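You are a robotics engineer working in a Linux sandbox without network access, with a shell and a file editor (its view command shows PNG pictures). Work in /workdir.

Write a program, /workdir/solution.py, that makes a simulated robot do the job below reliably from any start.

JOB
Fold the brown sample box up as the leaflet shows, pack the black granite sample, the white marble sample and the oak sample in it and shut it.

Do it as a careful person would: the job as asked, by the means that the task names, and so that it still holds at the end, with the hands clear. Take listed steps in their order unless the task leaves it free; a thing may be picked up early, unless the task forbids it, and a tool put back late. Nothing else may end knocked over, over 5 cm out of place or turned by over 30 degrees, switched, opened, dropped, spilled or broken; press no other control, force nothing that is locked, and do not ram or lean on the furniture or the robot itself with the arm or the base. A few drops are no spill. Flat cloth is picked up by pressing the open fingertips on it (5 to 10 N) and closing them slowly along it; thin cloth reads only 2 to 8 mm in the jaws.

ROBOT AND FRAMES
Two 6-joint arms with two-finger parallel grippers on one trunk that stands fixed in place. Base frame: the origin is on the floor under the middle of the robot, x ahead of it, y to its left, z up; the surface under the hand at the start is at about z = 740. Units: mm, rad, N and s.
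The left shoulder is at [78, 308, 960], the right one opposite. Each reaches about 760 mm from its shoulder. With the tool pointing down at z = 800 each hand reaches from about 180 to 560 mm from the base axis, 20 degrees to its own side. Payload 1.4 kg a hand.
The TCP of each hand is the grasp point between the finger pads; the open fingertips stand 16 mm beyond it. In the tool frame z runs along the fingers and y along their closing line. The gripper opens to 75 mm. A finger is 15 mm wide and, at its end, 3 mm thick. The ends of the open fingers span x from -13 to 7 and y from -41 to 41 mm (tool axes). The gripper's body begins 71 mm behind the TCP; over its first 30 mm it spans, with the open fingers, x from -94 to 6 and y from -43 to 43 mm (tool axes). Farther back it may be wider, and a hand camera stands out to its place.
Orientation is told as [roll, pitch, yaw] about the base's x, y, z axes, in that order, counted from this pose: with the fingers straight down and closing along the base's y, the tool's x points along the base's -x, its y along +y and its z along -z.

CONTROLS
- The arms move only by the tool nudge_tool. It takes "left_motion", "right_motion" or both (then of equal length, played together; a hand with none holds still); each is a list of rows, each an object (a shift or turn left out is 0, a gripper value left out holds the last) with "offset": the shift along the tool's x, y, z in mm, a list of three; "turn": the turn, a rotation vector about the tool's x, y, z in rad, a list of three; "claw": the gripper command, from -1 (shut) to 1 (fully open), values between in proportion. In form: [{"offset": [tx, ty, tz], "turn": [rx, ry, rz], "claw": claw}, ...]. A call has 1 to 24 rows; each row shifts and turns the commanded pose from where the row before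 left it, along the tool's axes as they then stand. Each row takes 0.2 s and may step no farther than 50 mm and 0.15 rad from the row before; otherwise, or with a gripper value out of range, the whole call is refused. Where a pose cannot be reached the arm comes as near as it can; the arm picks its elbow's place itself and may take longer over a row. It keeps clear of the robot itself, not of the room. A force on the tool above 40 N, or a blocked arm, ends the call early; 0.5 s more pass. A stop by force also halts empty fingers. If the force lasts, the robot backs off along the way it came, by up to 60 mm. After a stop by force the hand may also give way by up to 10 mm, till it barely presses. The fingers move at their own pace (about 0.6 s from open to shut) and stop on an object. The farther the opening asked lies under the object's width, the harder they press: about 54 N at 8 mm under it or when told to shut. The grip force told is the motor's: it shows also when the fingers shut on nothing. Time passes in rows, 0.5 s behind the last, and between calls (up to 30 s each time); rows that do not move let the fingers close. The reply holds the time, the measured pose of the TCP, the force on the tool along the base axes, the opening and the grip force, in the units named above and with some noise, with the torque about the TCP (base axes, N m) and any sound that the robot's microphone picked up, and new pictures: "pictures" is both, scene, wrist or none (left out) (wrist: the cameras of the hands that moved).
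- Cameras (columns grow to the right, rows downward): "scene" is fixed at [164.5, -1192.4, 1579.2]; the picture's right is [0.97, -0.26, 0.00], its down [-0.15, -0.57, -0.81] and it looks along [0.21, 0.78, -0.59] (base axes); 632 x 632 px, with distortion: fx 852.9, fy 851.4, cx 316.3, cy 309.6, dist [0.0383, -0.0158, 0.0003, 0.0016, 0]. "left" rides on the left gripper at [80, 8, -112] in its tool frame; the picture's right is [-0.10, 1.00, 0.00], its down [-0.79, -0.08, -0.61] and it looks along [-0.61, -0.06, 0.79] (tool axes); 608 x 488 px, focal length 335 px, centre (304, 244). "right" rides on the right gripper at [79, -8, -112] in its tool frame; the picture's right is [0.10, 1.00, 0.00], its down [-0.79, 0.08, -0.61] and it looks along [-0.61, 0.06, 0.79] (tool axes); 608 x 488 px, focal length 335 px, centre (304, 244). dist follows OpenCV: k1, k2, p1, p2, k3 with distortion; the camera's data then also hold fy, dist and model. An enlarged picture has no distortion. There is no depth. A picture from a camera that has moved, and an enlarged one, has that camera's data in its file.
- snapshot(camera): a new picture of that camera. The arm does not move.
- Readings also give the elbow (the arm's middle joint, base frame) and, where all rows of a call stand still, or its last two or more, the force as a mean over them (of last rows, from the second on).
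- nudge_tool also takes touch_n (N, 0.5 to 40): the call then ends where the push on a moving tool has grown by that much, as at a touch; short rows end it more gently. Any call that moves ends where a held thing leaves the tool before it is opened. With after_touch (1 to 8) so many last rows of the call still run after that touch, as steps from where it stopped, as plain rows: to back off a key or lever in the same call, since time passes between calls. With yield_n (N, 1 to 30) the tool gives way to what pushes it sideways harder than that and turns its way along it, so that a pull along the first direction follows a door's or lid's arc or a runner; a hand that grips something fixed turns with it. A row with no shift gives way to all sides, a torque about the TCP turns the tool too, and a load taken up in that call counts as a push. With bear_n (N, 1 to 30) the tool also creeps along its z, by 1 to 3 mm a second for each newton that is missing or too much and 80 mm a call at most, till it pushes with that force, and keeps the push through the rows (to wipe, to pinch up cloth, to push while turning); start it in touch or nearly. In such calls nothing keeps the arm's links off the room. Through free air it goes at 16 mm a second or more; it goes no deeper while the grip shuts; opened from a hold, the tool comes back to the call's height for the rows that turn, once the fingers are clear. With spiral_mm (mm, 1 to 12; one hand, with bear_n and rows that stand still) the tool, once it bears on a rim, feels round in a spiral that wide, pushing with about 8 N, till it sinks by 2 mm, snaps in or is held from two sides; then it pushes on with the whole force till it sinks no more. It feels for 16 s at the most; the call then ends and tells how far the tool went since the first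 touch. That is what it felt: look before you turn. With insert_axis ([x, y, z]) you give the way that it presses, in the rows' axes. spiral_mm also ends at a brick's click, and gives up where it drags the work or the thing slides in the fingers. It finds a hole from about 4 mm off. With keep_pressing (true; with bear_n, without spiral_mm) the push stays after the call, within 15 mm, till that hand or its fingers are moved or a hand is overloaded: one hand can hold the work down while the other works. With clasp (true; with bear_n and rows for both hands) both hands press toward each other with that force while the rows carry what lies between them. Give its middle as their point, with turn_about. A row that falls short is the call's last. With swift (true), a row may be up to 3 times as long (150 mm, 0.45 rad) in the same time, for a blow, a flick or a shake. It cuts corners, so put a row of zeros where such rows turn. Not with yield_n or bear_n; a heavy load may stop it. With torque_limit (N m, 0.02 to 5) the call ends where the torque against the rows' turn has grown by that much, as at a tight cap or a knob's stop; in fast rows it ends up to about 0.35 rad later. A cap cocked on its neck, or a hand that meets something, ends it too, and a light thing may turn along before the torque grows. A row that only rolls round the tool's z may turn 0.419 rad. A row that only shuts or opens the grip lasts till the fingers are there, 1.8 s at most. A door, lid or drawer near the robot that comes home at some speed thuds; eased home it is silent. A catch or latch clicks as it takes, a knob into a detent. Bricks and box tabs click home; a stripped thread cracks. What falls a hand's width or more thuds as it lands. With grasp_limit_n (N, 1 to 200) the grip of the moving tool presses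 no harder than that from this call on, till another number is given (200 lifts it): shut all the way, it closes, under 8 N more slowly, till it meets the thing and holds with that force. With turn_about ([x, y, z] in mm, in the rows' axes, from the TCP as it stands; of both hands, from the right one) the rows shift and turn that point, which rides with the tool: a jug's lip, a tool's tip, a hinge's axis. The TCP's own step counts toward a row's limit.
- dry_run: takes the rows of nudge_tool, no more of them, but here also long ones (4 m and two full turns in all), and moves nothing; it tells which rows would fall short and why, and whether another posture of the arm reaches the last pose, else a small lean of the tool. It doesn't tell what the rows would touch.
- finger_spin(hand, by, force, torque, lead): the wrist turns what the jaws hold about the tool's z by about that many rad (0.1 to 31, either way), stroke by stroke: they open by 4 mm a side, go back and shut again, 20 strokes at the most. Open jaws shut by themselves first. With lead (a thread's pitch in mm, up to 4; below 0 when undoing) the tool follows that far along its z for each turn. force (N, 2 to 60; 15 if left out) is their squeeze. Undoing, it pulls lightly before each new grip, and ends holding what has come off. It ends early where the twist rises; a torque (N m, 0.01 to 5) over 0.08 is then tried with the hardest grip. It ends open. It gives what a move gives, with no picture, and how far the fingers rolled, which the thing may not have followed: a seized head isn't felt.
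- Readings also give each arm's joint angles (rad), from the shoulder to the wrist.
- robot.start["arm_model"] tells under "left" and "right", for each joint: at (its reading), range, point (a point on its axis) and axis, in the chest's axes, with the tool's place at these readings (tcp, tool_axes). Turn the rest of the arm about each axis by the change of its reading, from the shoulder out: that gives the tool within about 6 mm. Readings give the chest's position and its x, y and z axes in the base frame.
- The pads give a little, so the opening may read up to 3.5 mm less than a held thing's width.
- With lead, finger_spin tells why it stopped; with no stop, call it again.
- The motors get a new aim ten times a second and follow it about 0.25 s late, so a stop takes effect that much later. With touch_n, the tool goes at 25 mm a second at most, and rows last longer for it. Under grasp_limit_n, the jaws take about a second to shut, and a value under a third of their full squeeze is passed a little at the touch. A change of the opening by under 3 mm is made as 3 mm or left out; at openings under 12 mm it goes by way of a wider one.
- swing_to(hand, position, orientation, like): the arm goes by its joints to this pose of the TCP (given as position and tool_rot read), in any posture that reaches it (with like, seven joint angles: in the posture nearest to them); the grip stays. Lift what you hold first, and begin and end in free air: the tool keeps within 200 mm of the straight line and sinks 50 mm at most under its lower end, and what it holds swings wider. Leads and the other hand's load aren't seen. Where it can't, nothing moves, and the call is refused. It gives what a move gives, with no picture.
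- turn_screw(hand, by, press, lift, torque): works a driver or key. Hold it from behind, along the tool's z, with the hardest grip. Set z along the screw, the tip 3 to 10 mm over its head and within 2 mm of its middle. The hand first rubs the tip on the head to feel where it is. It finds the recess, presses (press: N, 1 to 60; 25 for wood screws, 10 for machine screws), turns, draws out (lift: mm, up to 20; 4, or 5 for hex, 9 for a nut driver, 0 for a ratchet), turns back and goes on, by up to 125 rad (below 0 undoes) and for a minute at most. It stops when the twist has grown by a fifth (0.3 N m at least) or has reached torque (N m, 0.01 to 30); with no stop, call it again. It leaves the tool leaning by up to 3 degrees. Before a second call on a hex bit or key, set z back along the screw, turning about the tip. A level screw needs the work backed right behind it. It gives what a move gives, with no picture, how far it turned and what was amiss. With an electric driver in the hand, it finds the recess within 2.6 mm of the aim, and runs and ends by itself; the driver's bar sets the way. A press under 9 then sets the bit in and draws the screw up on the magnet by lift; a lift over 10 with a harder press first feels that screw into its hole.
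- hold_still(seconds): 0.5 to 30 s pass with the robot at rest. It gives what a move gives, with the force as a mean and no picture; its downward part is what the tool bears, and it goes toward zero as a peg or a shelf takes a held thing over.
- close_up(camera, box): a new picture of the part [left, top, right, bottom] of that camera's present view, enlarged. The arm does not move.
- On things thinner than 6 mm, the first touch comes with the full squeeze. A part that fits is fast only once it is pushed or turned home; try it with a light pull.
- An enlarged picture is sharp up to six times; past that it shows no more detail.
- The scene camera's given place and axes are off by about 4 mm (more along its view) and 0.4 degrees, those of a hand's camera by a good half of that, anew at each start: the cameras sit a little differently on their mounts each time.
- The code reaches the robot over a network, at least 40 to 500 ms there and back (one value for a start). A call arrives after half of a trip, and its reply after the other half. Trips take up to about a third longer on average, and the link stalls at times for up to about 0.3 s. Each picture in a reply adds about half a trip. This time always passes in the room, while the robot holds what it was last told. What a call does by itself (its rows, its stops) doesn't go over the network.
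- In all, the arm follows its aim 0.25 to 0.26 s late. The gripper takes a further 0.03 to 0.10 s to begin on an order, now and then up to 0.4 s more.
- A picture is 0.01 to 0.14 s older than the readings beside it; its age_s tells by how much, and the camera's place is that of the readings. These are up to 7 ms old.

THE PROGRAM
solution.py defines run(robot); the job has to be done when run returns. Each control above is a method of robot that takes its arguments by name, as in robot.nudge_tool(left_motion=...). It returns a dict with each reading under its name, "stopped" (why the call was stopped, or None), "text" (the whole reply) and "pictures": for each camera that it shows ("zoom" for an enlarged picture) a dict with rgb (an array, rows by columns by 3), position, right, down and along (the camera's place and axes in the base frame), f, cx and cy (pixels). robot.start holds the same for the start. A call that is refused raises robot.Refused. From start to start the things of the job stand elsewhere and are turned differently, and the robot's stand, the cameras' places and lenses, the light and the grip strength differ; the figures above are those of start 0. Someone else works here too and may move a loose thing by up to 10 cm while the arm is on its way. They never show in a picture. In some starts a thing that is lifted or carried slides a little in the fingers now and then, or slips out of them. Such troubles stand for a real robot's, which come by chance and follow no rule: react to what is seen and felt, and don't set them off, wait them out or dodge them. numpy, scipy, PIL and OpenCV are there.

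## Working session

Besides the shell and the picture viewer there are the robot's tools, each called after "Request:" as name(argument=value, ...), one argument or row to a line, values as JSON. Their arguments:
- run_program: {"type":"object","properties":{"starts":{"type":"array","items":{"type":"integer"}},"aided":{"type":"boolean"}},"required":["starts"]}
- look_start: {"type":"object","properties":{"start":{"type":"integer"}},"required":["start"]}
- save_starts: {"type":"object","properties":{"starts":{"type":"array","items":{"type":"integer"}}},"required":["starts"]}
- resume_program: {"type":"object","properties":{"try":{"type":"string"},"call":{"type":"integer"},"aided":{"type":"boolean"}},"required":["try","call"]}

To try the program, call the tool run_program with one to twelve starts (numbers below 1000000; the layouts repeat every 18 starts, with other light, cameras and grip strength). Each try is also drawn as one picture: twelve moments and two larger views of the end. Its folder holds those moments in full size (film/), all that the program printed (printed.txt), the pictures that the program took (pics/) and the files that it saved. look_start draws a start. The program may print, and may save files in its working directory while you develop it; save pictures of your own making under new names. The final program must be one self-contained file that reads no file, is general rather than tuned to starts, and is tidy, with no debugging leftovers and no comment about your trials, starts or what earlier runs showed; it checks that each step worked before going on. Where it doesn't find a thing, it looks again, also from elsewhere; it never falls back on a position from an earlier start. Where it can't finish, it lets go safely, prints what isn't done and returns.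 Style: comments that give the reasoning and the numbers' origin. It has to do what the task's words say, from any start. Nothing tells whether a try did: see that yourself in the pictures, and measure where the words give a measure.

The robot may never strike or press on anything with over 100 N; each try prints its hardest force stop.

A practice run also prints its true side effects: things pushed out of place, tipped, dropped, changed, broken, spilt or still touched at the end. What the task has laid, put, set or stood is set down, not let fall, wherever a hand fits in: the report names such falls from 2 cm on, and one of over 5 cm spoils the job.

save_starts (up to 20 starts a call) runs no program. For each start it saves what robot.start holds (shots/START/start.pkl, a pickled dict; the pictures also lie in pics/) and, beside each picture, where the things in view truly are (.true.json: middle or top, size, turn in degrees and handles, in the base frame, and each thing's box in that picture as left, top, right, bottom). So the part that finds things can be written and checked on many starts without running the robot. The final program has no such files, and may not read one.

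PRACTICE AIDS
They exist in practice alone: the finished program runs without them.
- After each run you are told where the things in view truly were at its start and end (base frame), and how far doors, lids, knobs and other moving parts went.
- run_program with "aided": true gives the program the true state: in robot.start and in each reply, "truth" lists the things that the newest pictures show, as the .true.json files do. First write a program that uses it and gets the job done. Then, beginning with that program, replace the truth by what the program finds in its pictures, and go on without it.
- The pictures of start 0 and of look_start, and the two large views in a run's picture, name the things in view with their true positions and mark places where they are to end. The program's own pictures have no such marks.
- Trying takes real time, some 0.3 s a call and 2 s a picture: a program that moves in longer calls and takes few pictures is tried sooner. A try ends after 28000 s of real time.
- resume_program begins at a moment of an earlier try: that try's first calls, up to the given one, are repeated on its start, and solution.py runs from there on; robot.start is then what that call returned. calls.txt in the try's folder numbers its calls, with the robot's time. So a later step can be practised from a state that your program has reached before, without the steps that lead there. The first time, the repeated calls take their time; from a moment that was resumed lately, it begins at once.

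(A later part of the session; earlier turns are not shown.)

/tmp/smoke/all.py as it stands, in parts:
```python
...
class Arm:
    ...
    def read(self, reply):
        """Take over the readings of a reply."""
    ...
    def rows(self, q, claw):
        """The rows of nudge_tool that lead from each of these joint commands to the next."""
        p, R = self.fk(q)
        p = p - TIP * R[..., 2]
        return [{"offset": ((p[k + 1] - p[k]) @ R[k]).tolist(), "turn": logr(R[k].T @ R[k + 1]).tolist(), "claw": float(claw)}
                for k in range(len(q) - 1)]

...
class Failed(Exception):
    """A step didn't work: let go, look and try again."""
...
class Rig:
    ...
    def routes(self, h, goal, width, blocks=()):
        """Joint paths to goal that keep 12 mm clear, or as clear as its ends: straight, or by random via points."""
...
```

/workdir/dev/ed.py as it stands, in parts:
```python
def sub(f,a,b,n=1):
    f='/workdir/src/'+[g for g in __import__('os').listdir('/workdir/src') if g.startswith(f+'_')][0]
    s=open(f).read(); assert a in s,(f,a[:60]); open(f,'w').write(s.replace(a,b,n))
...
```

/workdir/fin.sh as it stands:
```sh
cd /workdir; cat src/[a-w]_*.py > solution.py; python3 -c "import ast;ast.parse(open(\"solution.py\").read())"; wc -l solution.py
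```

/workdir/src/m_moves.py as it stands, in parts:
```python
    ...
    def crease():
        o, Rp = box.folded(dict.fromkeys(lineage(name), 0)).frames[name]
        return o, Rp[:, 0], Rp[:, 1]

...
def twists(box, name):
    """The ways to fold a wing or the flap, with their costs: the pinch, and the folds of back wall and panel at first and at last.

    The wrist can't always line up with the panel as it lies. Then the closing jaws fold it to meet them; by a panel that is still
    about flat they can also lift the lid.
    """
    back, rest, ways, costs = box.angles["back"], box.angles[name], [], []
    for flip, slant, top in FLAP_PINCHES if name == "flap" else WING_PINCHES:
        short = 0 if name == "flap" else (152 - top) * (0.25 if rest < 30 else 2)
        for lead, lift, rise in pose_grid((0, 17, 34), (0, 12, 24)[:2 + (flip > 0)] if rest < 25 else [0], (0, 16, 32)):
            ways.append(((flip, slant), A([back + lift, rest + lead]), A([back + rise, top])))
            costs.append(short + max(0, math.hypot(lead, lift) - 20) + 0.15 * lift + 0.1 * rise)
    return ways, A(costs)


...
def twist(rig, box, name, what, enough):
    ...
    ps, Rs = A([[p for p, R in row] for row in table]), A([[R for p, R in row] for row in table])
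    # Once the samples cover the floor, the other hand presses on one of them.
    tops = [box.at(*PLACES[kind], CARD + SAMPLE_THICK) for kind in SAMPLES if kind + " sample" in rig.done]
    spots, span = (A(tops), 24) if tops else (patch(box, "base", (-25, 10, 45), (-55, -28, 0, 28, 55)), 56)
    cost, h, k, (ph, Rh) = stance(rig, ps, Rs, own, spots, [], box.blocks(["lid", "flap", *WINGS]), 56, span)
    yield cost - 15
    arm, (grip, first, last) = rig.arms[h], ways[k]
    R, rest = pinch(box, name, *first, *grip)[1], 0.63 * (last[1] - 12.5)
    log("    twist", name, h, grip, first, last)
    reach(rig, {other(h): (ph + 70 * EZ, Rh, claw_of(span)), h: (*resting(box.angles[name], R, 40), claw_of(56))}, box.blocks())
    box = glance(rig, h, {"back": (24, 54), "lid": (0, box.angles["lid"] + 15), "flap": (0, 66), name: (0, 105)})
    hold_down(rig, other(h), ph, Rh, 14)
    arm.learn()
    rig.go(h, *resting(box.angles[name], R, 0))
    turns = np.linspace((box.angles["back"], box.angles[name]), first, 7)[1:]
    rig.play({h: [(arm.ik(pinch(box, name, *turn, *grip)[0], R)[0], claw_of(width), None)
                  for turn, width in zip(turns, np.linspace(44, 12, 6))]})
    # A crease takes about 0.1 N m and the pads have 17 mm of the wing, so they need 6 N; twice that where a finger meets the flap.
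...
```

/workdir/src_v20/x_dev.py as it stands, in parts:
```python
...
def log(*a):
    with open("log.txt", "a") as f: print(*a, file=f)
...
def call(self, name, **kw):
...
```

```bash
cd /workdir && sed -n 645,745p runs/086_start162*/log.txt | cut -c1-200; cat src/c_rig.py
```

```text
STEP near wing call 687 t1467 
    stance right 92
    stance right 143
    stance right 41
  site [376.7 -83.8  -8.4] [386.7 -73.8 -10.9] [12, 0] [46, 13, 13]
    choose left 0 ('near side', 1, -30, 0, 1)
     689 t1476  l(-95,31,75.6) e(-2,1,-1) w39.4 g0 F-0 
    glance l [-1.4  1.8 -0.1] 0.95
     691 t1478  l(-93,31,20.2) e(-2,1,-1) w39.4 g0 F2 
     692 t1484  l(-92,30,18.2) e(0,-0,-3) w2.4 g23 F5 
     693 t1487  l(-83,37,19.2) e(-3,-7,-2) w2.4 g23 F-1  box(5,2,-3)^1
     694 t1489  l(-83,37,19.2) e(-3,-7,-2) w40.5 g0 F-1  box(5,2,-3)^0
     695 t1491  l(-81,41,72.8) e(-1,-3,-2) w40.5 g0 F-2  box(5,2,-3)^0
     698 t1494  l(-80,21,161.5) e(-0,-0,-4) w75.1 g0 F0  box(-4,-8,-1)^0
  look 699 ll [0.74, 0.94] [382.6 -82.  -11.7]  | err [ 1.8 -0.9  0.3]  cpu0.8
STEP near wing call 699 t1494 
    stance right 51
    twist near wing right (1, 20) [62.1 34. ] [ 38.1 152. ]
     701 t1501  l(-57,11,71.9) e(-2,1,-1) w55.9 g0 F1 
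     702 t1503  r(-30,-248,225.3) e(2,-2,-2) w55.9 g0 F1 
   ! dry right hand would fall short: row 20 (row 20: the arm would meet the robot's body; short by 7.0 mm and 0.14 rad; no clear posture reaches the last pose
   ! dry right hand would fall short: row 19, 20, 21 (row 19: the arm would meet the robot's body; short by 9.0 mm and 0.07 rad; no clear posture reaches the l
   ! dry right hand would fall short: row 21 (row 21: the arm would meet the robot's body; short by 5.0 mm and 0.14 rad; no clear posture reaches the last pose
   ! dry right hand would fall short: row 21 (row 21: the arm would meet the robot's body; short by 6.0 mm and 0.122 rad; no clear posture reaches the last pos
   ! dry right hand would fall short: row 20 (row 20: the arm would meet the robot's body; short by 11.0 mm and 0.209 rad; no clear posture reaches the last po
   ! dry right hand would fall short: row 21 (row 21: the arm would meet the robot's body; short by 5.0 mm and 0.07 rad; no clear posture reaches the last pose
   ! dry right hand would fall short: row 9, 10, 11, 12 (row 9: the arm would meet the robot's body; short by 2.0 mm and 0.07 rad; no clear posture reaches the
   ! dry right hand would fall short: row 14 (row 14: the arm would meet the robot's body; short by 8.0 mm and 0.157 rad; no clear posture reaches the last pos
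   ! dry right hand would fall short: row 20 (row 20: the arm would meet the robot's body; short by 9.0 mm and 0.07 rad; no clear posture reaches the last pose
   ! dry right hand would fall short: row 21 (row 21: the arm would meet the robot's body; short by 3.0 mm and 0.105 rad; no clear posture reaches the last pos
   ! dry right hand would fall short: row 14 (row 14: the arm would meet the robot's body; short by 6.0 mm and 0.052 rad; no clear posture reaches the last pos
   ! dry right hand would fall short: row 20, 21, 22 (row 20: the arm would meet the robot's body; short by 15.0 mm and 0.122 rad; no clear posture reaches the
  FAILED Failed('no free way for the right arm') ['do_step', 'twist', 'reach', 'move_to', 'travel']
     718 t1511  l(-45,17,209.0) e(-1,1,5) w75.1 g0 F-3 
  look 719 lrl [0.75, 0.79, 0.89] [382.2 -81.6 -11.8]  | err [ 1.4 -0.5  0.1]  cpu0.5
STEP near wing call 719 t1511 setbacks 1
    stance right 54
    twist near wing right (1, 20) [62.1 34. ] [ 38.1 152. ]
     721 t1515  l(-33,13,65.6) e(-5,3,-7) w55.9 g0 F1 
     722 t1516 swing 
     723 t1518  l(-29,11,71.8) e(-1,1,-1) w55.9 g0 F-4 
   ! dry right hand would fall short: row 21 (row 21: the arm would meet the robot's body; short by 2.0 mm and 0.122 rad; no clear posture reaches the last pos
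   ! dry right hand would fall short: row 20 (row 20: the arm would meet the robot's body; short by 3.0 mm and 0.07 rad; no clear posture reaches the last pose
   ! dry right hand would fall short: row 20 (row 20: the arm would meet the robot's body; short by 2.0 mm and 0.07 rad; no clear posture reaches the last pose
   ! dry right hand would fall short: row 20 (row 20: the arm would meet the robot's body; short by 5.0 mm and 0.14 rad; no clear posture reaches the last pose
   ! dry right hand would fall short: row 20 (row 20: the arm would meet the robot's body; short by 4.0 mm and 0.087 rad; no clear posture reaches the last pos
   ! dry right hand would fall short: row 21 (row 21: the arm would meet the robot's body; short by 4.0 mm and 0.07 rad; no clear posture reaches the last pose
   ! dry right hand would fall short: row 20 (row 20: the arm would meet the robot's body; short by 14.0 mm and 0.227 rad; no clear posture reaches the last po
   ! dry right hand would fall short: row 22 (row 22: the arm would meet the robot's body; short by 8.0 mm and 0.087 rad; no clear posture reaches the last pos
   ! dry right hand would fall short: row 14 (row 14: the arm would meet the robot's body; short by 2.0 mm and 0.087 rad; no clear posture reaches the last pos
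   ! dry right hand would fall short: row 22 (row 22: the arm would meet the robot's body; short by 10.0 mm and 0.209 rad; no clear posture reaches the last po
   ! dry right hand would fall short: row 13 (row 13: the arm would meet the robot's body; short by 3.0 mm and 0.07 rad; no clear posture reaches the last pose
   ! dry right hand would fall short: row 12 (row 12: the arm would meet the robot's body; short by 33.0 mm and 0.262 rad; no clear posture reaches the last po
  FAILED Failed('no free way for the right arm') ['do_step', 'twist', 'reach', 'move_to', 'travel']
     739 t1526  l(-7,49,135.6) e(1,1,-3) w75.1 g0 F1 
  look 740 lrl [0.79, 0.8, 0.85] [381.7 -82.3 -11.6]  | err [ 0.9 -1.2  0.3]  cpu0.5
STEP near wing call 740 t1526 setbacks 2
    stance right 62
    stance right 68
    stance right 138
    stance right 38
  site [381.7 -82.3 -11.6] [401.7 -82.3 -16.6] [0, 0] [70, 21, 21]
    choose right 1 ('near side', 0.5, 30, 0, -1)
     742 t1537  l(-202,428,159.7) e(0,-2,-0) w75.1 g0 F1 
     744 t1543  r(-76,-115,179.3) e(17,-85,103) w40.0 g0 F-2 
     745 t1548  r(-94,-31,76.7) e(-1,-1,0) w40.0 g0 F1 
    glance r [-2.   1.3  0. ] 0.89
     747 t1550  r(-93,-33,21.4) e(-1,-3,-0) w40.0 g0 F2 
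     748 t1555  r(-92,-31,21.0) e(0,-1,-1) w2.7 g14 F4 
     749 t1558  r(-78,-24,22.2) e(-6,-5,1) w2.7 g13 F1  box(15,-1,-4)^1
     750 t1560  r(-78,-25,22.3) e(-6,-6,1) w39.7 g0 F0  box(15,-1,-4)^0
     751 t1562  r(-71,-18,74.1) e(1,1,-1) w39.7 g0 F-2  box(15,-1,-4)^0
     754 t1565  r(-83,-28,204.6) e(-1,-0,2) w74.8 g0 F-3  box(-7,-5,1)^0
  look 755 rr [0.9, 0.97] [394.8 -81.9 -16.7]  | err [ 1.   3.2 -0.8] lid3 cpu0.8
STEP near wing call 755 t1565 setbacks 2
    stance right 46
    twist near wing right (1, 10) [62.1 34. ] [ 38.1 125. ]
     757 t1572  r(-37,-323,159.1) e(-4,-1,-1) w74.8 g0 F-0  box(-0,-3,1)^0
     759 t1576  l(-59,5,73.6) e(-4,-5,1) w55.9 g0 F-1  box(-0,-3,1)^0
     760 t1577 swing  box(-0,-3,1)^0
     761 t1578  l(-57,10,70.6) e(-2,-0,-2) w55.9 g0 F-0  box(-0,-3,1)^0
     762 t1580  r(-35,-321,158.6) e(-1,0,-1) w55.6 g0 F1  box(-0,-3,1)^0
     764 t1584  r(-46,-267,197.5) e(74,-52,47) w55.6 g0 F3  box(-0,-3,1)^0
     765 t1588  r(-118,-214,151.9) e(1,0,1) w55.6 g0 F2  box(-0,-3,1)^0
    glance r [-1.3 -3.5  0.8] 0.84
     767 t1591  l(-56,14,9.8) e(-1,0,-0) w55.9 g0 F2 
     768 t1593  l(-54,14,2.9) e(0,-1,4) w55.9 g0 F4 
     769 t1594  l(-53,14,3.5) e(1,0,2) w55.9 g0 F16 
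     770 t1597  r(-114,-209,105.8) e(0,-0,-1) w55.6 g0 F4 
     771 t1599  r(-115,-140,153.4) e(-6,-4,-5) w12.2 g1 F-2 back63 lid7 nw3
     772 t1601  r(-110,-134,156.0) e(-1,1,-2) w2.4 g23 F-1 back58 lid9 nw34
     773 t1606  r(-70,-186,127.7) e(1,3,0) w2.4 g22 F-1 back36 lid6 nw123
     774 t1609 hold_ l(-53,14,3.4) e(1,-0,2) w55.9 g0 F17 
     775 t1612  r(-94,-150,151.7) e(1,3,-0) w2.4 g21 F2 back51 nw73
     776 t1616  r(-100,-212,167.0) e(-2,-2,-1) w40.5 g0 F-4 back40 nw70
     777 t1618  l(-54,14,71.3) e(1,0,-4) w55.9 g0 F-3 lid4
     780 t1622  l(-80,-41,270.3) e(-0,3,1) w75.1 g0 F-3 
  look 781 rl [0.93, 0.96] [393.8 -81.6 -16.2] back37 lid7 flap26 nw73 | err [-1.   3.6 -0.3] back-3 flap6 cpu0.8
STEP near wing call 781 t1622 
    stance right 0
    twist near wing right (1, 20) [37.1 72.6] [ 37.1 152. ]


# ---------------------------------------------------------------- both arms
TABLE = 740.0  # given; calibrate() refers all heights to the table as the cameras see it


def block(centre, half, R=np.eye(3)):
    return A(centre, float), A(half, float), R


PLATE = block([-20, 0, 823], [168, 430, 23])  # what the arms stand on


def distance(C, r, centre, half, R):
    """Least distance of spheres from a block."""
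    d = np.maximum(np.abs((C - centre) @ R) - half, 0)
    return (np.sqrt(dot(d, d)) - r).min(-1)


PACE = A([400, 400, 400, 300, 250, 250])  # about how far the hand goes for a rad of each joint


def claw_of(width):
    return width / 37.5 - 1


def other(h):
    return "left" if h == "right" else "right"


class Failed(Exception):
    """A step didn't work: let go, look and try again."""


class Moved(Exception):
    """The thing isn't where the move was planned for: plan it again."""


class Rig:
    """Both arms, and what is known of the room and of the job."""
    def __init__(self, robot):
        self.robot = robot
        self.arms = {h: Arm(h, robot.start) for h in HANDS}
        self.leaflet = []
        self.rng = np.random.default_rng(0)
        self.box = self.firm = self.clear = None
        # Poses of the samples yet to be taken; creases that may have moved since the last look, with their ranges; finished
        # steps.
        self.samples, self.loose, self.done = {}, {}, set()
        self.setbacks, self.lost_at = 0, None
        self.shy = 0  # more room kept to the robot's body during a step in which its guard has cut a move short
        self.clicked = self.rechecked = False

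    def call(self, name, **kw):
        try:
            r = getattr(self.robot, name)(**kw)
        except self.robot.Refused as refusal:
            raise Failed("%s was refused: %s" % (name, refusal))
        if "left_position" in r:
            for arm in self.arms.values():
                arm.read(r)
            self.clicked |= "click" in r["text"]
        return r

    def anchor(self, h):
        """Rows are relative to a commanded pose that is never told; swing_to sets it outright."""
        arm = self.arms[h]
        q = arm.q.copy()
        p, R = arm.fk(q)
        try:
            self.call("swing_to", hand=h, position=(p - TIP * R[:, 2]).tolist(), orientation=to_rpy(R).tolist(),
                      like=np.insert(q, 2, 0).tolist())
        except Failed:
            return
        arm.resync()
        arm.cmd, arm.synced = q, True

    def play(self, tracks, rest=1, **kw):
        """Move the hands together. tracks: hand -> list of (joints, claw, push), one a row; the last is held for rest more rows."""
        n = max(len(t) for t in tracks.values()) + rest
        tracks = {h: list(t) + [t[-1]] * (n - len(t)) for h, t in tracks.items()}
        cmds = {}
        for h, t in tracks.items():
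            arm = self.arms[h]
            cmds[h] = A([arm.cmd] + [arm.command(q, f) for q, c, f in t])
            arm.cmd, arm.claw, arm.push = cmds[h][-1], *t[-1][1:]
        rows, step_of = {h: [] for h in tracks}, []
        for i in range(n):
            # A row may step 50 mm and 0.15 rad, and a call has 24 rows at most.
            for parts in range(1, 99):
                new = {h: self.arms[h].rows(np.linspace(q[i], q[i + 1], parts + 1), tracks[h][i][1]) for h, q in cmds.items()}
                if all(np.linalg.norm(r["offset"]) < 48 and np.linalg.norm(r["turn"]) < 0.145 for rs in new.values() for r in rs):
                    break
            step_of += [i] * parts
            for h in tracks:
                rows[h] += new[h]
        size = math.ceil(len(step_of) / math.ceil(len(step_of) / 24))
        for i in range(0, len(step_of), size):
            r = self.call("nudge_tool", **{h + "_motion": rs[i:i + size] for h, rs in rows.items()}, **kw)
            if r["stopped"] or "out of reach" in r["text"]:
                pressing = {h: [(arm.aim, arm.claw, arm.push)] for h, arm in self.arms.items() if arm.push is not None}
                for arm in self.arms.values():
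                    arm.resync()
                if "left the tool" not in r["text"]:
                    self.shy += 6 * ("robot's body" in r["text"])
                    raise Failed("the move was cut short")
                # A card edge that slides on a pad is taken for a lost load. Go on from that row; the caller checks the jaws.
                row = re.search(r"in row (\d+)", r["text"])
                k = step_of[min(i + (int(row[1]) - 1 if row else size), len(step_of) - 1)]
                return self.play(pressing | {h: t[k:] for h, t in tracks.items()}, rest=0, **kw)

    def line(self, h, poses, step=8.0, claw=None, push=None):
        """Track that takes the fingertips in straight lines through poses [(tip, R), ...]."""
        arm = self.arms[h]
        p, R = arm.true(arm.aim)
        claw = arm.claw if claw is None else claw
        ps, Rs = [], []
        for p1, R1 in poses:
            w = logr(R1 @ R.T)
            n = max(1, math.ceil(max(np.linalg.norm(p1 - p), np.linalg.norm(w) * 200) / step - 0.01))
            ps += [p + (p1 - p) * k / n for k in range(1, n + 1)]
            Rs += [rv(w * k / n) @ R for k in range(1, n + 1)]
            p, R = A(p1, float), R1
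        q = arm.ik(A(ps), A(Rs))[0]
        return [(qk, claw, push) for qk in np.clip(q, arm.lim[:, 0], arm.lim[:, 1])]

    def go(self, h, p, R, step=8.0, claw=None, push=None, **kw):
        return self.play({h: self.line(h, [(A(p, float), R)], step, claw, push)}, **kw)

    def standing(self):
        """Blocks for what stands on the table: the leaflet, and the samples till it is their turn."""
        samples = [] if "flap in" in self.done else self.samples.values()
        return self.leaflet + [block([x, y, TABLE + 16], [30, 25, 16], Rz(turn)) for x, y, turn in samples]

    def gap(self, h, q, width, others=None, blocks=(), fingers=True, fixed=True):
        """Least distance from the arm at q to the other arm (at others: joints and width), the plate and the blocks."""
        C, r = self.arms[h].balls(q, width)
        mate = self.arms[other(h)]
        out = np.full(C.shape[:-2], 999.0)
        for qo, wo in [(mate.aim, mate.width)] if others is None else others:
            Co, ro = mate.balls(qo, wo)
            d2 = dot(C, C)[..., None] + dot(Co, Co)[..., None, :] - 2 * C @ np.swapaxes(Co, -1, -2)
            # The margins here and below are those at which the robot's own guard cuts a move short (dry_run tells them).
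            out = np.minimum(out, (np.sqrt(np.maximum(d2, 0)) - r[:, None] - ro).min((-1, -2)) - 20)
        if fixed:
            arm, n = self.arms[h], None if fingers else -2 * len(FINGER_BALLS)
            gaps = [out, distance(C[..., 6:, :], r[6:], *PLATE) - 25 - self.shy,
                    distance(C[..., 13:, :], r[13:], *block(arm.base - 15 * EZ, 20 * EZ)) - 70 - self.shy]
            C = arm.balls(q + arm.cal[:6], width)[0][..., 6:, :] + arm.cal[15:18]
            gaps += [distance(C, r[6:], *part) for part in self.standing()] + [distance(C[..., :n, :], r[6:n], *part) for part in blocks]
            out = np.min(gaps, axis=0)
        return out

    def routes(self, h, goal, width, blocks=()):
        """Joint paths to goal that keep 12 mm clear, or as clear as its ends: straight, or by random via points."""
        arm = self.arms[h]
        start = arm.aim
        blocks = [block([0, 0, TABLE - 20], [2000, 2000, 45]), *blocks]
        need = min(12, self.gap(h, A([start, goal]), width, blocks=blocks).min() - 2)

        def free(a, b):
            t = np.linspace(0, 1, 24)[:, None, None]
            return self.gap(h, a + t * (b - a), width, blocks=blocks).min(0) >= need
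        if free(start[None], goal[None])[0]:
            yield [goal]
        for spread in (0.2, 0.35, 0.5, 0.7):
            t = self.rng.uniform(0, 1, (60, 1))
            via = np.clip(start + t * (goal - start) + self.rng.normal(0, spread, (60, 6)), arm.lim[:, 0] + 0.1, arm.lim[:, 1] - 0.1)
            first, second = via[free(start[None], via)], via[free(via, goal[None])]
            options = [[a, goal] for a in first if (a == second).all(1).any()]
            if not options and len(second):
                options = [[a, b, goal] for a in first[:12] for b in second[free(a[None], second)]]
            yield from sorted(options, key=lambda o: np.linalg.norm(np.diff([start] + o, axis=0) * PACE, axis=1).sum())[:3]

    def travel(self, h, goal, claw=None, blocks=(), rest=1):
        """Take an arm to a posture through free air, by the first route that the robot finds no fault with."""
        arm = self.arms[h]
        claw = arm.claw if claw is None else claw
        if not arm.synced:
            self.anchor(h)
        arm.trim *= 0.5
        # The robot's guard goes by the opening that the jaws have when a call begins.
        if claw < arm.claw and self.gap(h, goal, arm.width) < 15:
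            self.play({h: [(arm.aim, claw, None)]}, rest=2)
        for route in self.routes(h, goal, max(arm.width, (claw + 1) * 37.5), blocks):
            path = [arm.aim]
            for q in route:
                path += list(np.linspace(path[-1], q, 2 + int((np.abs(q - path[-1]) * PACE).max() / 35))[1:])
            few = A([arm.cmd] + path[:0:-math.ceil(len(path) / 24)][::-1])
            if "fall short" not in self.call("dry_run", **{h + "_motion": arm.rows(few, claw)})["text"]:
                return self.play({h: [(q, claw, None) for q in path[1:]]}, rest=rest)
        raise Failed("no free way for the %s arm" % h)

    def error(self, h):
        """How far the fingertips are held off their aim. The joints are springs, so this is the sense of touch."""
        arm = self.arms[h]
        return arm.tip() - arm.true(arm.aim)[0]
```

```bash
cd /workdir && python3 - <<'E'
exec(open('dev/ed.py').read())
sub('c','''        for route in self.routes(h, goal, max(arm.width, (claw + 1) * 37.5), blocks):
''','''        verdict = ""
        for route in self.routes(h, goal, max(arm.width, (claw + 1) * 37.5), blocks):
''')
sub('c','''            if "fall short" not in self.call("dry_run", **{h + "_motion": arm.rows(few, claw)})["text"]:
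''','''            verdict = self.call("dry_run", **{h + "_motion": arm.rows(few, claw)})["text"]
            if "fall short" not in verdict:
''')
sub('c','''        raise Failed("no free way''','''        self.shy += 6 * ("robot's body" in verdict)
        raise Failed("no free way''')
sub('c',"in which its guard has cut a move short","in which its guard has objected to a move")
sub('m','''    log("    twist", name, h, grip, first, last)
''','')
sub('m','''    about flat they can also lift the lid.
''','''    about flat they can also lift the lid, though only half as far with the fingers' slanted edge toward the crease.
''')
E
grep -n "def log\|twist" src/x_dev.py dev/e.py; awk 'length>140 {print FILENAME": "FNR}' src/[a-w]_*.py; cat src/n_pack.py src/h_track.py
```

```text
src/x_dev.py:10:def log(*a):


# ---------------------------------------------------------------- packing
# Side by side on the floor (box frame), with room for the fingers and clear of where the wings and the flap come down.
PLACES = dict(zip(SAMPLES, [(38, 24), (-38, 24), (0, -41)]))


def seek_sample(rig, kind):
    """Look for a sample where it was lost, then in the box, and then at one spot of the table after another."""
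    blocks = rig.box.blocks()

    def views_of(spot, n):
        h, views = HANDS[int(spot[1] < -150)], []
        points = spot + pose_grid((-25, 0, 25), (-25, 0, 25), [15])

        def worth(q):
            camera = Camera(rig, h, q)
            in_sight = camera.at(camera.open, points) * (first_hit(rig.box, camera.p, points, 0) > 1)
            return 200 * in_sight.mean() + min([180] + [np.linalg.norm(camera.p - view.p) for view in views])
        for _ in range(n):
            views += look_from(rig, h, sorted(viewpoints(rig, h, spot, (250, 450), blocks, 50)[:60], key=worth, reverse=True)[:4], blocks)
        return views
    spots = GRID[50:90:20, 40:140:20].reshape(-1, 3)
    spots = spots[look_up(rig.firm, spots) > -30]
    for spot in [rig.lost_at, rig.box.o, *spots[np.argsort(np.linalg.norm(spots - rig.lost_at, axis=1))]]:
        views = views_of(spot, 3)
        found = views and find_fallen(rig, views, kind, spot)
        if found:
            return find_fallen(rig, views + views_of(found[0], 2), kind, found[0]) or found
    raise Failed("the %s sample isn't to be seen" % kind)


def lying(pose):
    """Middle and axes of a level sample. It is taken to lie on the table: the fingers feel the board if it is there."""
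    return A([*pose[:2], TABLE + SAMPLE_THICK / 2]), Rz(pose[2])


def lies_in(box, middle, R):
    """Within the walls and under the lid, give or take the 4 mm to which a sample's place is known."""
    corners = (middle + SAMPLE_CORNERS @ R.T - box.o) @ box.R
    return (np.abs(corners - [0, -5, 0]) < (90, 79, 50)).all()


def set_down(rig, h, over, put, blocks):
    """Carry what the hand holds over a place and lower it till it bears. Gives how much higher the hand stays than asked."""
    arm = rig.arms[h]

    def holding(move, *arguments, **more):
        before = arm.tip()
        move(*arguments, **more)
        rig.lost_at = A([*(before + arm.tip())[:2] / 2, TABLE])
        if arm.width < 40:
            raise Failed("it has slipped out of the jaws")
    holding(withdraw, rig, h, over[0][2] - TABLE + 5)
    holding(rig.travel, h, arm.ik(*above(arm, *over, 0))[0], blocks=blocks)
    arm.learn()
    holding(rig.go, h, *put, step=10)
    return rig.error(h)[2]


def pack(rig, box, kind):
    """Take a sample by its edges, set it down on the box's floor, and see that it lies there.

    One that isn't at its known pose has been moved or has fallen; it is sought, and may lie tipped or in the box.
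    """
    pose = rig.samples.pop(kind, None)
    middle, axes = seek_sample(rig, kind) if pose is None else lying(pose)
    rig.lost_at = middle
    # One that has fallen into the box, where the fingers can't get at it, is packed all the same.
    if rig.setbacks > 3 and lies_in(box, middle, axes):
        yield 0
        rig.done.add(kind + " sample")
        return
    others = ([box.at(*PLACES[other], CARD + 10) for other in SAMPLES if other + " sample" in rig.done], [box.R] * 3)
    in_the_way = (box.blocks() + [block(p, SAMPLE_CORNERS.max(0), R) for p, R in zip(*others)]
                  + [block(p + BOARD * EZ, SAMPLE_CORNERS.max(0), R) for p, R in map(lying, rig.samples.values())])

    def closing(across):
        """The level line along which the jaws close, and by how much the sample is tipped about it."""
        e, normal = unit(axes[:, 1 - across] * [1, 1, 0]), axes[:, 2] * math.copysign(1, axes[2, 2])
        return e, math.degrees(math.atan2(cross(EZ, normal) @ e, normal[2]))

    def poses(across, tilt, tilt_down, flip, end):
        """Over the sample, at it, over its place and at that. At 80 mm it clears the 48 mm walls even if it slides in the jaws."""
        e, tipped = closing(across)
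        R, R1 = leaning(e, 0, tilt, flip), leaning(end * box.R[:, 1 - across], 0, tilt_down, flip)
        p, high = middle + (lowest(R) - 7) * EZ, 80 + 0.3 * abs(tipped + tilt_down - tilt)
        return [(p + 85 * EZ, R), (p, R), (box.at(*PLACES[kind], high), R1), (box.at(*PLACES[kind], 1 + lowest(R1)), R1)]

    def own_cost(across, tilt, tilt_down, flip, end):
        e, tipped = closing(across)
        fingers = middle + pose_grid((-34 - 5 * across, 34 + 5 * across), (-6, 0, 6), (0, 20)) @ [e, cross(EZ, e), EZ]
        room = min(distance(fingers, 0, *part) for part in in_the_way)
        # Across its length the jaws have only 7 mm to spare on either side. It should come down level, and the fingers need room.
        return (25 * across + 0.5 * max(abs(tilt), abs(tilt_down)) + abs(tipped + tilt_down - tilt)
                + 150 * max(0, abs(axes[2, 1 - across]) - 0.15) + 12 * max(0, 4 - room))
    options = [(across, tilt * flip, tilt_down * flip, flip, end) for across in (0, 1) for flip in (1, -1) for end in (1, -1)
               for tilt in range(-40, 31, 10) for tilt_down in (range(-40, 31, 10) if pose is None else [tilt])]
    cost, h, option, q = choose(rig, options, poses, own_cost, 60, near=box.blocks())
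    yield cost - own_cost(*option)
    # Beside a fallen sample there may be little room, so every other try is made with the jaws less wide.
    arm, span = rig.arms[h], 75 if pose is not None or option[0] else 65 + 10 * (rig.setbacks % 2 == 0)
    clear_of(rig, h, q, box.blocks())
    reach(rig, {h: (*poses(*option)[0], claw_of(span))}, box.blocks())
    if pose is not None:
        seen = find_sample([View(rig, h)], kind, around(pose, 112))
        if seen is None:
            raise Moved
        seen[2] -= 180 * round((seen[2] - pose[2]) / 180)
        if np.linalg.norm(seen - pose) > 20:
            rig.samples[kind] = seen
            raise Moved
        middle, axes = lying(seen)
    high, take, over, put = poses(*option)
    rig.go(h, take[0] + (38 if pose is not None else 55) * EZ, take[1], step=15)
    arm.learn()
    # Down till the fingertips touch what it lies on, and 4 mm up again, so that the sample bears first when it is set down.
    rig.go(h, *take, step=6)
    rig.go(h, take[0] + (rig.error(h)[2] + 4) * EZ, take[1])
    if arm.tip()[2] > take[0][2] + 23:
        raise Failed("the fingers don't get down beside the %s sample" % kind)
    rig.play({h: [(arm.aim, -1, None)]}, rest=3, grasp_limit_n=200)
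    if not 44 < arm.width < 64:
        raise Failed("the %s sample isn't in the jaws" % kind)
    # Stopped more than a sample's thickness early, it stands on something: then it is taken back.
    try:
        inside = set_down(rig, h, over, put, box.blocks()) < over[0][2] - TABLE - 57
    except Failed:
        if arm.width < 40 or arm.height() < 28:
            raise
        inside = False
    if not inside:
        set_down(rig, h, high, take, box.blocks())
    rig.play({h: [(arm.aim, claw_of(arm.width + 10), None)]})
    withdraw(rig, h, 110)
    if not inside:
        raise Failed("the %s sample doesn't go down into the box" % kind)
    seen = find_sample([View(rig, h)], kind, around(put[0], 28), TABLE + CARD)
    if seen is not None and lies_in(box, *lying(seen)):
        rig.done.add(kind + " sample")
    glance(rig, h, {})


# ---------------------------------------------------------------- keeping track of the box
# How far a calibrated camera may still be off (shift, turn): in the room, and from its own fingers.
SLACK = np.r_[1.5, 1.5, 1.5, np.radians([0.4, 0.4, 0.4])]
OWN_SLACK = np.r_[0.3, 0.3, 1.5, np.radians([0.3, 0.3, 0.1])]


def spread_of(loose, pose=(10, 10, 3)):
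    """For refine(): how far the box's pose and each crease may be off."""
    return np.r_[pose, [(loose[name][1] - loose[name][0]) / 4 if name in loose else 1.0 for name in NAMES]]


def agreement(views, box, panels):
    """How well the pictures show these panels' edges, and how much brown the whole box covers (25 pixels count as an edge point)."""
    score = 0
    for view in views:
        shape = np.zeros_like(view.open)
        for origin, axes, panel in zip(box.origins, box.axes, PANELS.values()):
            cv2.fillConvexPoly(shape, view.project(origin + panel.outline @ axes[:, :2].T).astype(np.int32), 1)
        score += Edges(view, box, panels).support().sum() + cv2.mean(view.card, shape)[0] * cv2.countNonZero(shape) / 25
    return score


def outline_share(view, box):
    """The share of the box's outline against the table that a picture shows where it should be."""
    e = Edges(view, box)
    hits = e.support()[e.seen & ~e.backed] > 0
    return (hits.sum() + 4) / (len(hits) + 5)


def fit_from(views, box, loose, reach, capture):
    """The box as the pictures show it, if it has slid by up to reach and its loose creases {name: (from, to)} have moved."""
    for view in views:
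        view.p, view.R = view.home
    # First the pose, from the panels that are about where they were; then crease by crease; then all of it together.
    wide = [name for name in loose if np.ptp(loose[name]) > 45]
    known = ~MOVES_WITH[:, [NAMES.index(name) for name in wide]].any(1)
    step = max(6, reach / 8)
    shifts, turns = np.arange(-reach, reach + 1, step), np.linspace(-1, 1, 2 * int(reach / step) + 1) * reach / 3
    pose = search(outline_parts(views, box, known), box.pose + pose_grid(shifts, shifts, turns), step, 150)[0]
    box = refine(views, Box(pose, box.angles), spread_of({}), [SLACK] * len(views), np.geomspace(capture, 3, 4).round(), known)[0]
    chained = [(PANELS[name].parent, name) for name in wide if PANELS[name].parent in wide]
    for names in chained + [(name,) for name in loose] * min(2, len(loose)):
        angles = pose_grid(*(np.arange(loose[name][0], loose[name][1] + 1, 3 if len(names) == 1 else 7) for name in names))
        moving = MOVES_WITH[:, NAMES.index(names[0])]
        box = max((box.folded(dict(zip(names, each))) for each in angles), key=lambda b: agreement(views, b, moving))
    return refine(views, box, spread_of(loose), [SLACK] * len(views), (4, 3, 2.5, 2.5))[0]


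def fit_box(views, expected, loose):
    """The best of several fits that search ever more widely, and the share of its outline that each picture shows."""
    fits = []
    for reach, capture, good in ((24, 6, 0.93), (48, 12, 0.85), (120, 9, 0.5), (240, 12, 0)):
        box = fit_from(views, expected, loose, reach, capture)
        fits.append((box, [outline_share(view, box) for view in views], [(view.p, view.R) for view in views]))
        if min(fits[-1][1]) > good:
            break
    box, shares, cameras = max(fits, key=lambda fit: sum(fit[1]))
    for view, camera in zip(views, cameras):
        view.p, view.R = camera
    return box, shares


def information(camera, box):
    """What a picture tells of the box's pose and creases, given that the camera's own place is a little uncertain."""
    e = Edges(camera, box)
    J, K = (part / (2.5 * e.noise()[:, None]) for part in e.slopes())
    return J.T @ J - J.T @ K @ np.linalg.solve(K.T @ K + np.diag(SLACK ** -2), K.T @ J)


def doubt(H, loose):
    """How many times over the box is less well known than is needed: 1.5 mm, 0.6 degrees, and 1.5 degrees at a crease."""
    sigma = np.sqrt(np.diag(np.linalg.inv(H + np.diag(spread_of(loose) ** -2))))
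    return np.log(np.maximum(1, sigma / np.r_[1.5, 1.5, 0.6, [1.5] * len(NAMES)])).sum()


def best_view(rig, box, views, loose):
    """A picture (in a list) from where it adds most to the others, for the least travel."""
    H = sum(information(view, box) for view in views)
    target = np.mean([box.o] + [box.on(name, PANELS[name].length / 2) for name in loose], axis=0)
    still = [name for name, moves in zip(NAMES, MOVES_WITH[:, [NAMES.index(name) for name in loose]].any(1)) if not moves]
    blocks = box.blocks() + [part for t in np.linspace(0, 1, 5)
                             for part in box.folded({name: np.interp(t, (0, 1), loose[name]) for name in loose}).blocks(still)]
    options = []
    for h, arm in rig.arms.items():
        q = viewpoints(rig, h, target, (230, 400), blocks, 55)
        way = (np.abs(q - arm.aim) * PACE).max(1) + 500 * (rig.gap(h, q, 75, fixed=False) < 20)
        for k in np.argsort(way * rig.rng.uniform(0.3, 1, len(q)))[:25]:
            camera = Camera(rig, h, q[k])
            alike = any(np.linalg.norm(camera.p - view.p) < 100 for view in views)
            options.append((doubt(H + information(camera, box), loose) + way[k] / 1500 + alike, h, q[k]))
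    for cost, h, q in sorted(options, key=lambda option: option[0])[:6]:
        for view in look_from(rig, h, [q], blocks):
            return [view]
    return []


def look(rig, expected, loose, hands=()):
    """Find out how the box stands after a move that should have left it as expected.

    The hands named take a picture from where they are; up to four more are taken from elsewhere, till the fit is good and sure.
    """
    fixed = LATCHED if rig.clicked else {}
    rig.box = expected = expected.folded(fixed)
    rig.loose = loose = {name: limits for name, limits in loose.items() if name not in fixed}
    box, views, shares = expected, [View(rig, h) for h in hands], [0]
    for attempt in range(4):
        views += best_view(rig, box, views, loose)
        if len(views) > 1:
            box, shares = fit_box(views, expected, loose)
            if min(shares) > 0.85 and doubt(sum(information(view, box) for view in views), loose) < 0.3 + 0.6 * len(loose):
                break
            # A poor fit may come from a crease that wasn't meant to move.
            if attempt and np.mean(shares) < 0.85:
                loose = {name: (max(0, angle - 22), angle + 22) for name, angle in expected.angles.items()
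                         if name != "base" and name not in fixed} | loose
            if np.mean(shares) < 0.6:
                box = expected
    if np.mean(shares) < 0.6:
        raise Failed("the box isn't to be seen as it should be")
    rig.box, rig.loose = Box(box.pose, expected.angles | {name: max(0, box.angles[name]) for name in loose}), {}
    return rig.box


def glance(rig, h, loose):
    """A last look from the hand that hovers over its work: it finds the box as that hand's own fingers will meet it."""
    view = View(rig, h)
    box = refine([view], rig.box, spread_of({}, (2, 2, 0.5)), [OWN_SLACK], (12, 8, 5, 3, 2.5))[0]
    # If the box isn't there, look for it. Found unmoved, it was only this picture that was poor: then go ahead the next time.
    if outline_share(view, box) < 0.7 and not rig.rechecked:
        before = rig.box.pose
        rig.rechecked = np.linalg.norm((look(rig, rig.box, {}, [h]).pose - before) * [1, 1, 3]) < 6
        raise Moved
    rig.rechecked, rig.loose = False, loose
    rig.box = Box(box.pose, rig.box.angles | {name: box.angles[name] for name in ("back", "lid") if "back wall" in rig.done})
    return rig.box
```

```bash
cd /workdir && ./fin.sh && python3 -m pyflakes solution.py 2>&1 | head; python3 - <<'E'
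import ast,builtins,symtable
src=open('/workdir/solution.py').read()
ns={}; exec(compile(src,'s','exec'),ns)
def walk(t):
    for s in t.get_symbols():
        if s.is_global() and s.is_referenced() and s.get_name() not in ns and not hasattr(builtins,s.get_name()): print('undefined',t.get_name(),s.get_name())
    for c in t.get_children(): walk(c)
walk(symtable.symtable(src,'s','exec'))
import re
for n in ns:
    if not n.startswith('__') and len(re.findall(r'\b'+n+r'\b',src))<2: print('unused',n)
E
cp solution.py solution_087.py; cp -r src src_v21
```

```text
2454 solution.py
python3.13: No module named pyflakes
undefined top x
undefined top y
undefined top name
undefined top parent
undefined top at
undefined top out
undefined top outline
undefined top panel
undefined top crease
undefined top d
undefined top side
undefined top v
undefined top tilt
undefined top flip
undefined top slant
unused run
```

Request:
run_program(
  starts=[191,193,195,196,198,204,205,206,208,192,197,194],
  aided=false,
)

```text
start 191: the program ran to its end; ended at 1408 s after 750 calls; force stops 0; side effects: none; picture: runs/087_start191/film.png
truly, at the start (base frame, mm): brown sample box middle [393.0, -106.0, 741.0], turned 155.0 degrees; black granite sample middle [568.0, 302.0, 762.0], turned 129.0 degrees; brown sample box inside top [392.0, -107.0, 743.0], turned 155.0 degrees; white marble sample middle [500.0, 251.0, 762.0], turned 122.0 degrees; oak sample middle [431.0, 201.0, 762.0], turned 128.0 degrees; brown sample box right side middle [288.0, -57.0, 741.0], turned to 0.0 degrees (shut 90.0, open 0.0); brown sample box right front ear middle [333.0, 40.0, 741.0], turned to -0.0 degrees (shut 90.0, open 0.0); brown sample box right back ear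 middle [244.0, -153.0, 741.0], turned to 0.0 degrees (shut 90.0, open 0.0); brown sample box front wall middle [437.0, -10.0, 741.0], turned to -0.0 degrees (shut 90.0, open 0.0); sample board middle [500.0, 251.0, 746.0], turned 126.0 degrees; brown sample box wall top middle [448.0, 14.0, 741.0], turned to -0.0 degrees (shut 90.0, open 0.0); brown sample box back wall middle [348.0, -201.0, 741.0], turned to -0.0 degrees (shut 90.0, open 0.0); brown sample box inner wall middle [459.0, 38.0, 741.0], turned to 0.0 degrees (shut 90.0, open 0.0); brown sample box right lid wing middle [210.0, -251.0, 741.0], turned to 0.0 degrees (shut 90.0, open 0.0); brown sample box left side middle [497.0, -154.0, 741.0], turned to 0.0 degrees (shut 90.0, open 0.0); brown sample box lid middle [306.0, -292.0, 741.0], turned to -0.0 degrees (shut 90.0, open 0.0)
truly, at the end (base frame, mm): brown sample box wall top middle [313.0, 118.0, 789.0], turned to 88.7 degrees (shut 90.0, open 0.0); brown sample box front wall middle [313.0, 121.0, 765.0], turned to 89.4 degrees (shut 90.0, open 0.0); brown sample box inner wall middle [313.0, 114.0, 766.0], turned to 90.4 degrees (shut 90.0, open 0.0); brown sample box lid flap middle [313.0, 109.0, 766.0], turned to 85.7 degrees (shut 90.0, open 0.0); sample board middle [500.0, 251.0, 746.0], turned 126.0 degrees; brown sample box lid middle [316.0, 32.0, 787.0], turned to 94.0 degrees (shut 90.0, open 0.0); brown sample box right side middle [224.0, 36.0, 765.0], turned to 89.4 degrees (shut 90.0, open 0.0); brown sample box right lid wing middle [228.0, 32.0, 769.0], turned to 88.5 degrees (shut 90.0, open 0.0); brown sample box right back ear middle [253.0, -41.0, 765.0], turned to 89.4 degrees (shut 90.0, open 0.0); brown sample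 box back wall middle [318.0, -43.0, 765.0], turned to 87.4 degrees (shut 90.0, open 0.0); brown sample box left side middle [407.0, 42.0, 765.0], turned to 89.6 degrees (shut 90.0, open 0.0)
truly, parts that move: brown sample box right side turns from 90 (shut) to 0 (open) degrees: 0 at the start, 0 to 138.7 on the way, 89.4 at the end; brown sample box right front ear turns from 90 (shut) to 0 (open) degrees: -0 at the start, -8.7 to 158.9 on the way, 89.6 at the end; brown sample box right back ear turns from 90 (shut) to 0 (open) degrees: 0 at the start, -8.7 to 156.8 on the way, 89.4 at the end; brown sample box front wall turns from 90 (shut) to 0 (open) degrees: -0 at the start, -0.1 to 90.6 on the way, 89.4 at the end; brown sample box wall top turns from 90 (shut) to 0 (open) degrees: -0 at the start, -5.4 to 89.7 on the way, 88.7 at the end; brown sample box back wall turns from 90 (shut) to 0 (open) degrees: -0 at the start, -1.1 to 90.5 on the way, 87.4 at the end; brown sample box inner wall turns from 90 (shut) to 0 (open) degrees: 0 at the start, -1.1 to 125.6 on the way, 90.4 at the end; brown sample box right lid wing turns from 90 (shut) to 0 (open) degrees: 0 at the start, 0 to 149.2 on the way, 88.5 at the end
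front wall: the inner wall doesn't turn down
front wall: the inner wall doesn't turn down
front wall: the inner wall rests on an ear
The box is folded, packed and shut.

start 193: the program ran to its end; ended at 1281 s after 649 calls; force stops 0; side effects: none; picture: runs/087_start193/film.png
truly, at the start (base frame, mm): brown sample box middle [374.0, -187.0, 741.0], turned -164.0 degrees; black granite sample middle [281.0, 143.0, 762.0], turned -47.0 degrees; brown sample box inside top [374.0, -188.0, 743.0], turned -164.0 degrees; white marble sample middle [346.0, 197.0, 762.0], turned -54.0 degrees; oak sample middle [411.0, 251.0, 762.0], turned -48.0 degrees; sample board middle [346.0, 197.0, 746.0], turned -50.0 degrees; brown sample box right side middle [263.0, -218.0, 741.0], turned to 0.0 degrees (shut 90.0, open 0.0); brown sample box front wall middle [345.0, -85.0, 741.0], turned to -0.0 degrees (shut 90.0, open 0.0); brown sample box back wall middle [402.0, -288.0, 741.0], turned to -0.0 degrees (shut 90.0, open 0.0); brown sample box wall top middle [337.0, -60.0, 741.0], turned to -0.0 degrees (shut 90.0, open 0.0); brown sample box right front ear middle [233.0, -115.0, 741.0], turned to -0.0 degrees (shut 90.0, open 0.0); brown sample box left side middle [484.0, -155.0, 741.0], turned to 0.0 degrees (shut 90.0, open 0.0); brown sample box right back ear middle [292.0, -319.0, 741.0], turned to 0.0 degrees (shut 90.0, open 0.0); brown sample box inner wall middle [330.0, -34.0, 741.0], turned to 0.0 degrees (shut 90.0, open 0.0); brown sample box left front ear middle [455.0, -52.0, 741.0], turned to -0.0 degrees (shut 90.0, open 0.0); brown sample box left back ear middle [513.0, -256.0, 741.0], turned to 0.0 degrees (shut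 90.0, open 0.0)
truly, at the end (base frame, mm): sample board middle [346.0, 197.0, 746.0], turned -50.0 degrees; brown sample box wall top middle [361.0, 71.0, 789.0], turned to 87.3 degrees (shut 90.0, open 0.0); brown sample box back wall middle [376.0, -90.0, 765.0], turned to 87.3 degrees (shut 90.0, open 0.0); brown sample box front wall middle [361.0, 74.0, 765.0], turned to 89.4 degrees (shut 90.0, open 0.0); blue plug middle [541.0, 566.0, 758.0], turned 172.0 degrees; brown sample box inner wall middle [361.0, 67.0, 766.0], turned to 91.8 degrees (shut 90.0, open 0.0); brown sample box lid flap middle [362.0, 63.0, 767.0], turned to 86.3 degrees (shut 90.0, open 0.0); brown sample box right lid wing middle [281.0, -19.0, 769.0], turned to 87.7 degrees (shut 90.0, open 0.0); brown sample box right side middle [277.0, -16.0, 765.0], turned to 89.3 degrees (shut 90.0, open 0.0); brown sample box lid middle [369.0, -14.0, 788.0], turned to 93.4 degrees (shut 90.0, open 0.0); brown sample box left side middle [460.0, 1.0, 765.0], turned to 89.3 degrees (shut 90.0, open 0.0); downlight board middle [709.0, 486.0, 773.0], turned 177.0 degrees
truly, parts that move: brown sample box right side turns from 90 (shut) to 0 (open) degrees: 0 at the start, 0 to 136.9 on the way, 89.3 at the end; brown sample box front wall turns from 90 (shut) to 0 (open) degrees: -0 at the start, -0.2 to 90.6 on the way, 89.4 at the end; brown sample box back wall turns from 90 (shut) to 0 (open) degrees: -0 at the start, -0.6 to 90.6 on the way, 87.3 at the end; brown sample box wall top turns from 90 (shut) to 0 (open) degrees: -0 at the start, -0 to 87.9 on the way, 87.3 at the end; brown sample box right front ear turns from 90 (shut) to 0 (open) degrees: -0 at the start, -4.6 to 160.2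 on the way, 89.6 at the end; brown sample box left side turns from 90 (shut) to 0 (open) degrees: 0 at the start, 0 to 138.4 on the way, 89.3 at the end; brown sample box right back ear turns from 90 (shut) to 0 (open) degrees: 0 at the start, -4.6 to 163.2 on the way, 89.5 at the end; brown sample box inner wall turns from 90 (shut) to 0 (open) degrees: 0 at the start, -0.6 to 123.5 on the way, 91.8 at the end
near side: the move was cut short
The box is folded, packed and shut.

start 195: the program ran to its end; ended at 1069 s after 571 calls; force stops 0; side effects: none; picture: runs/087_start195/film.png
truly, at the start (base frame, mm): brown sample box middle [371.0, -75.0, 741.0], turned 152.0 degrees; black granite sample middle [351.0, 228.0, 762.0], turned -115.0 degrees; brown sample box inside top [370.0, -76.0, 743.0], turned 152.0 degrees; white marble sample middle [426.0, 188.0, 762.0], turned -122.0 degrees; oak sample middle [501.0, 148.0, 762.0], turned -116.0 degrees; brown sample box right side middle [270.0, -20.0, 741.0], turned to 0.0 degrees (shut 90.0, open 0.0); brown sample box right back ear middle [220.0, -112.0, 741.0], turned to 0.0 degrees (shut 90.0, open 0.0); brown sample box right front ear middle [321.0, 75.0, 741.0], turned to -0.0 degrees (shut 90.0, open 0.0); brown sample box back wall middle [321.0, -167.0, 741.0], turned to -0.0 degrees (shut 90.0, open 0.0); brown sample box front wall middle [421.0, 18.0, 741.0], turned to -0.0 degrees (shut 90.0, open 0.0); brown sample box wall top middle [434.0, 42.0, 741.0], turned to -0.0 degrees (shut 90.0, open 0.0); brown sample box right lid wing middle [180.0, -208.0, 741.0], turned to 0.0 degrees (shut 90.0, open 0.0); sample board middle [426.0, 188.0, 746.0], turned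 -118.0 degrees; brown sample box inner wall middle [446.0, 65.0, 741.0], turned to 0.0 degrees (shut 90.0, open 0.0); brown sample box lid middle [273.0, -255.0, 741.0], turned to -0.0 degrees (shut 90.0, open 0.0); brown sample box left side middle [472.0, -129.0, 741.0], turned to 0.0 degrees (shut 90.0, open 0.0)
truly, at the end (base frame, mm): brown sample box middle [350.0, 6.0, 741.0], turned -178.0 degrees; brown sample box inside top [350.0, 4.0, 743.0], turned -178.0 degrees; sample board middle [426.0, 188.0, 746.0], turned -118.0 degrees; brown sample box wall top middle [348.0, 84.0, 789.0], turned to 88.0 degrees (shut 90.0, open 0.0); brown sample box front wall middle [348.0, 87.0, 765.0], turned to 89.4 degrees (shut 90.0, open 0.0); brown sample box inner wall middle [348.0, 80.0, 766.0], turned to 91.1 degrees (shut 90.0, open 0.0); brown sample box lid flap middle [348.0, 76.0, 767.0], turned to 86.1 degrees (shut 90.0, open 0.0); brown sample box back wall middle [353.0, -77.0, 765.0], turned to 87.3 degrees (shut 90.0, open 0.0); green plug middle [589.0, 525.0, 758.0], turned 176.0 degrees; brown sample box right side middle [259.0, 3.0, 765.0], turned to 89.7 degrees (shut 90.0, open 0.0); brown sample box right lid wing middle [263.0, -1.0, 769.0], turned to 87.9 degrees (shut 90.0, open 0.0); brown sample box lid middle [351.0, -2.0, 787.0], turned to 93.6 degrees (shut 90.0, open 0.0); blue plug middle [634.0, 557.0, 758.0], turned 168.0 degrees; brown sample box left side middle [442.0, 8.0, 765.0], turned to 89.3 degrees (shut 90.0, open 0.0)
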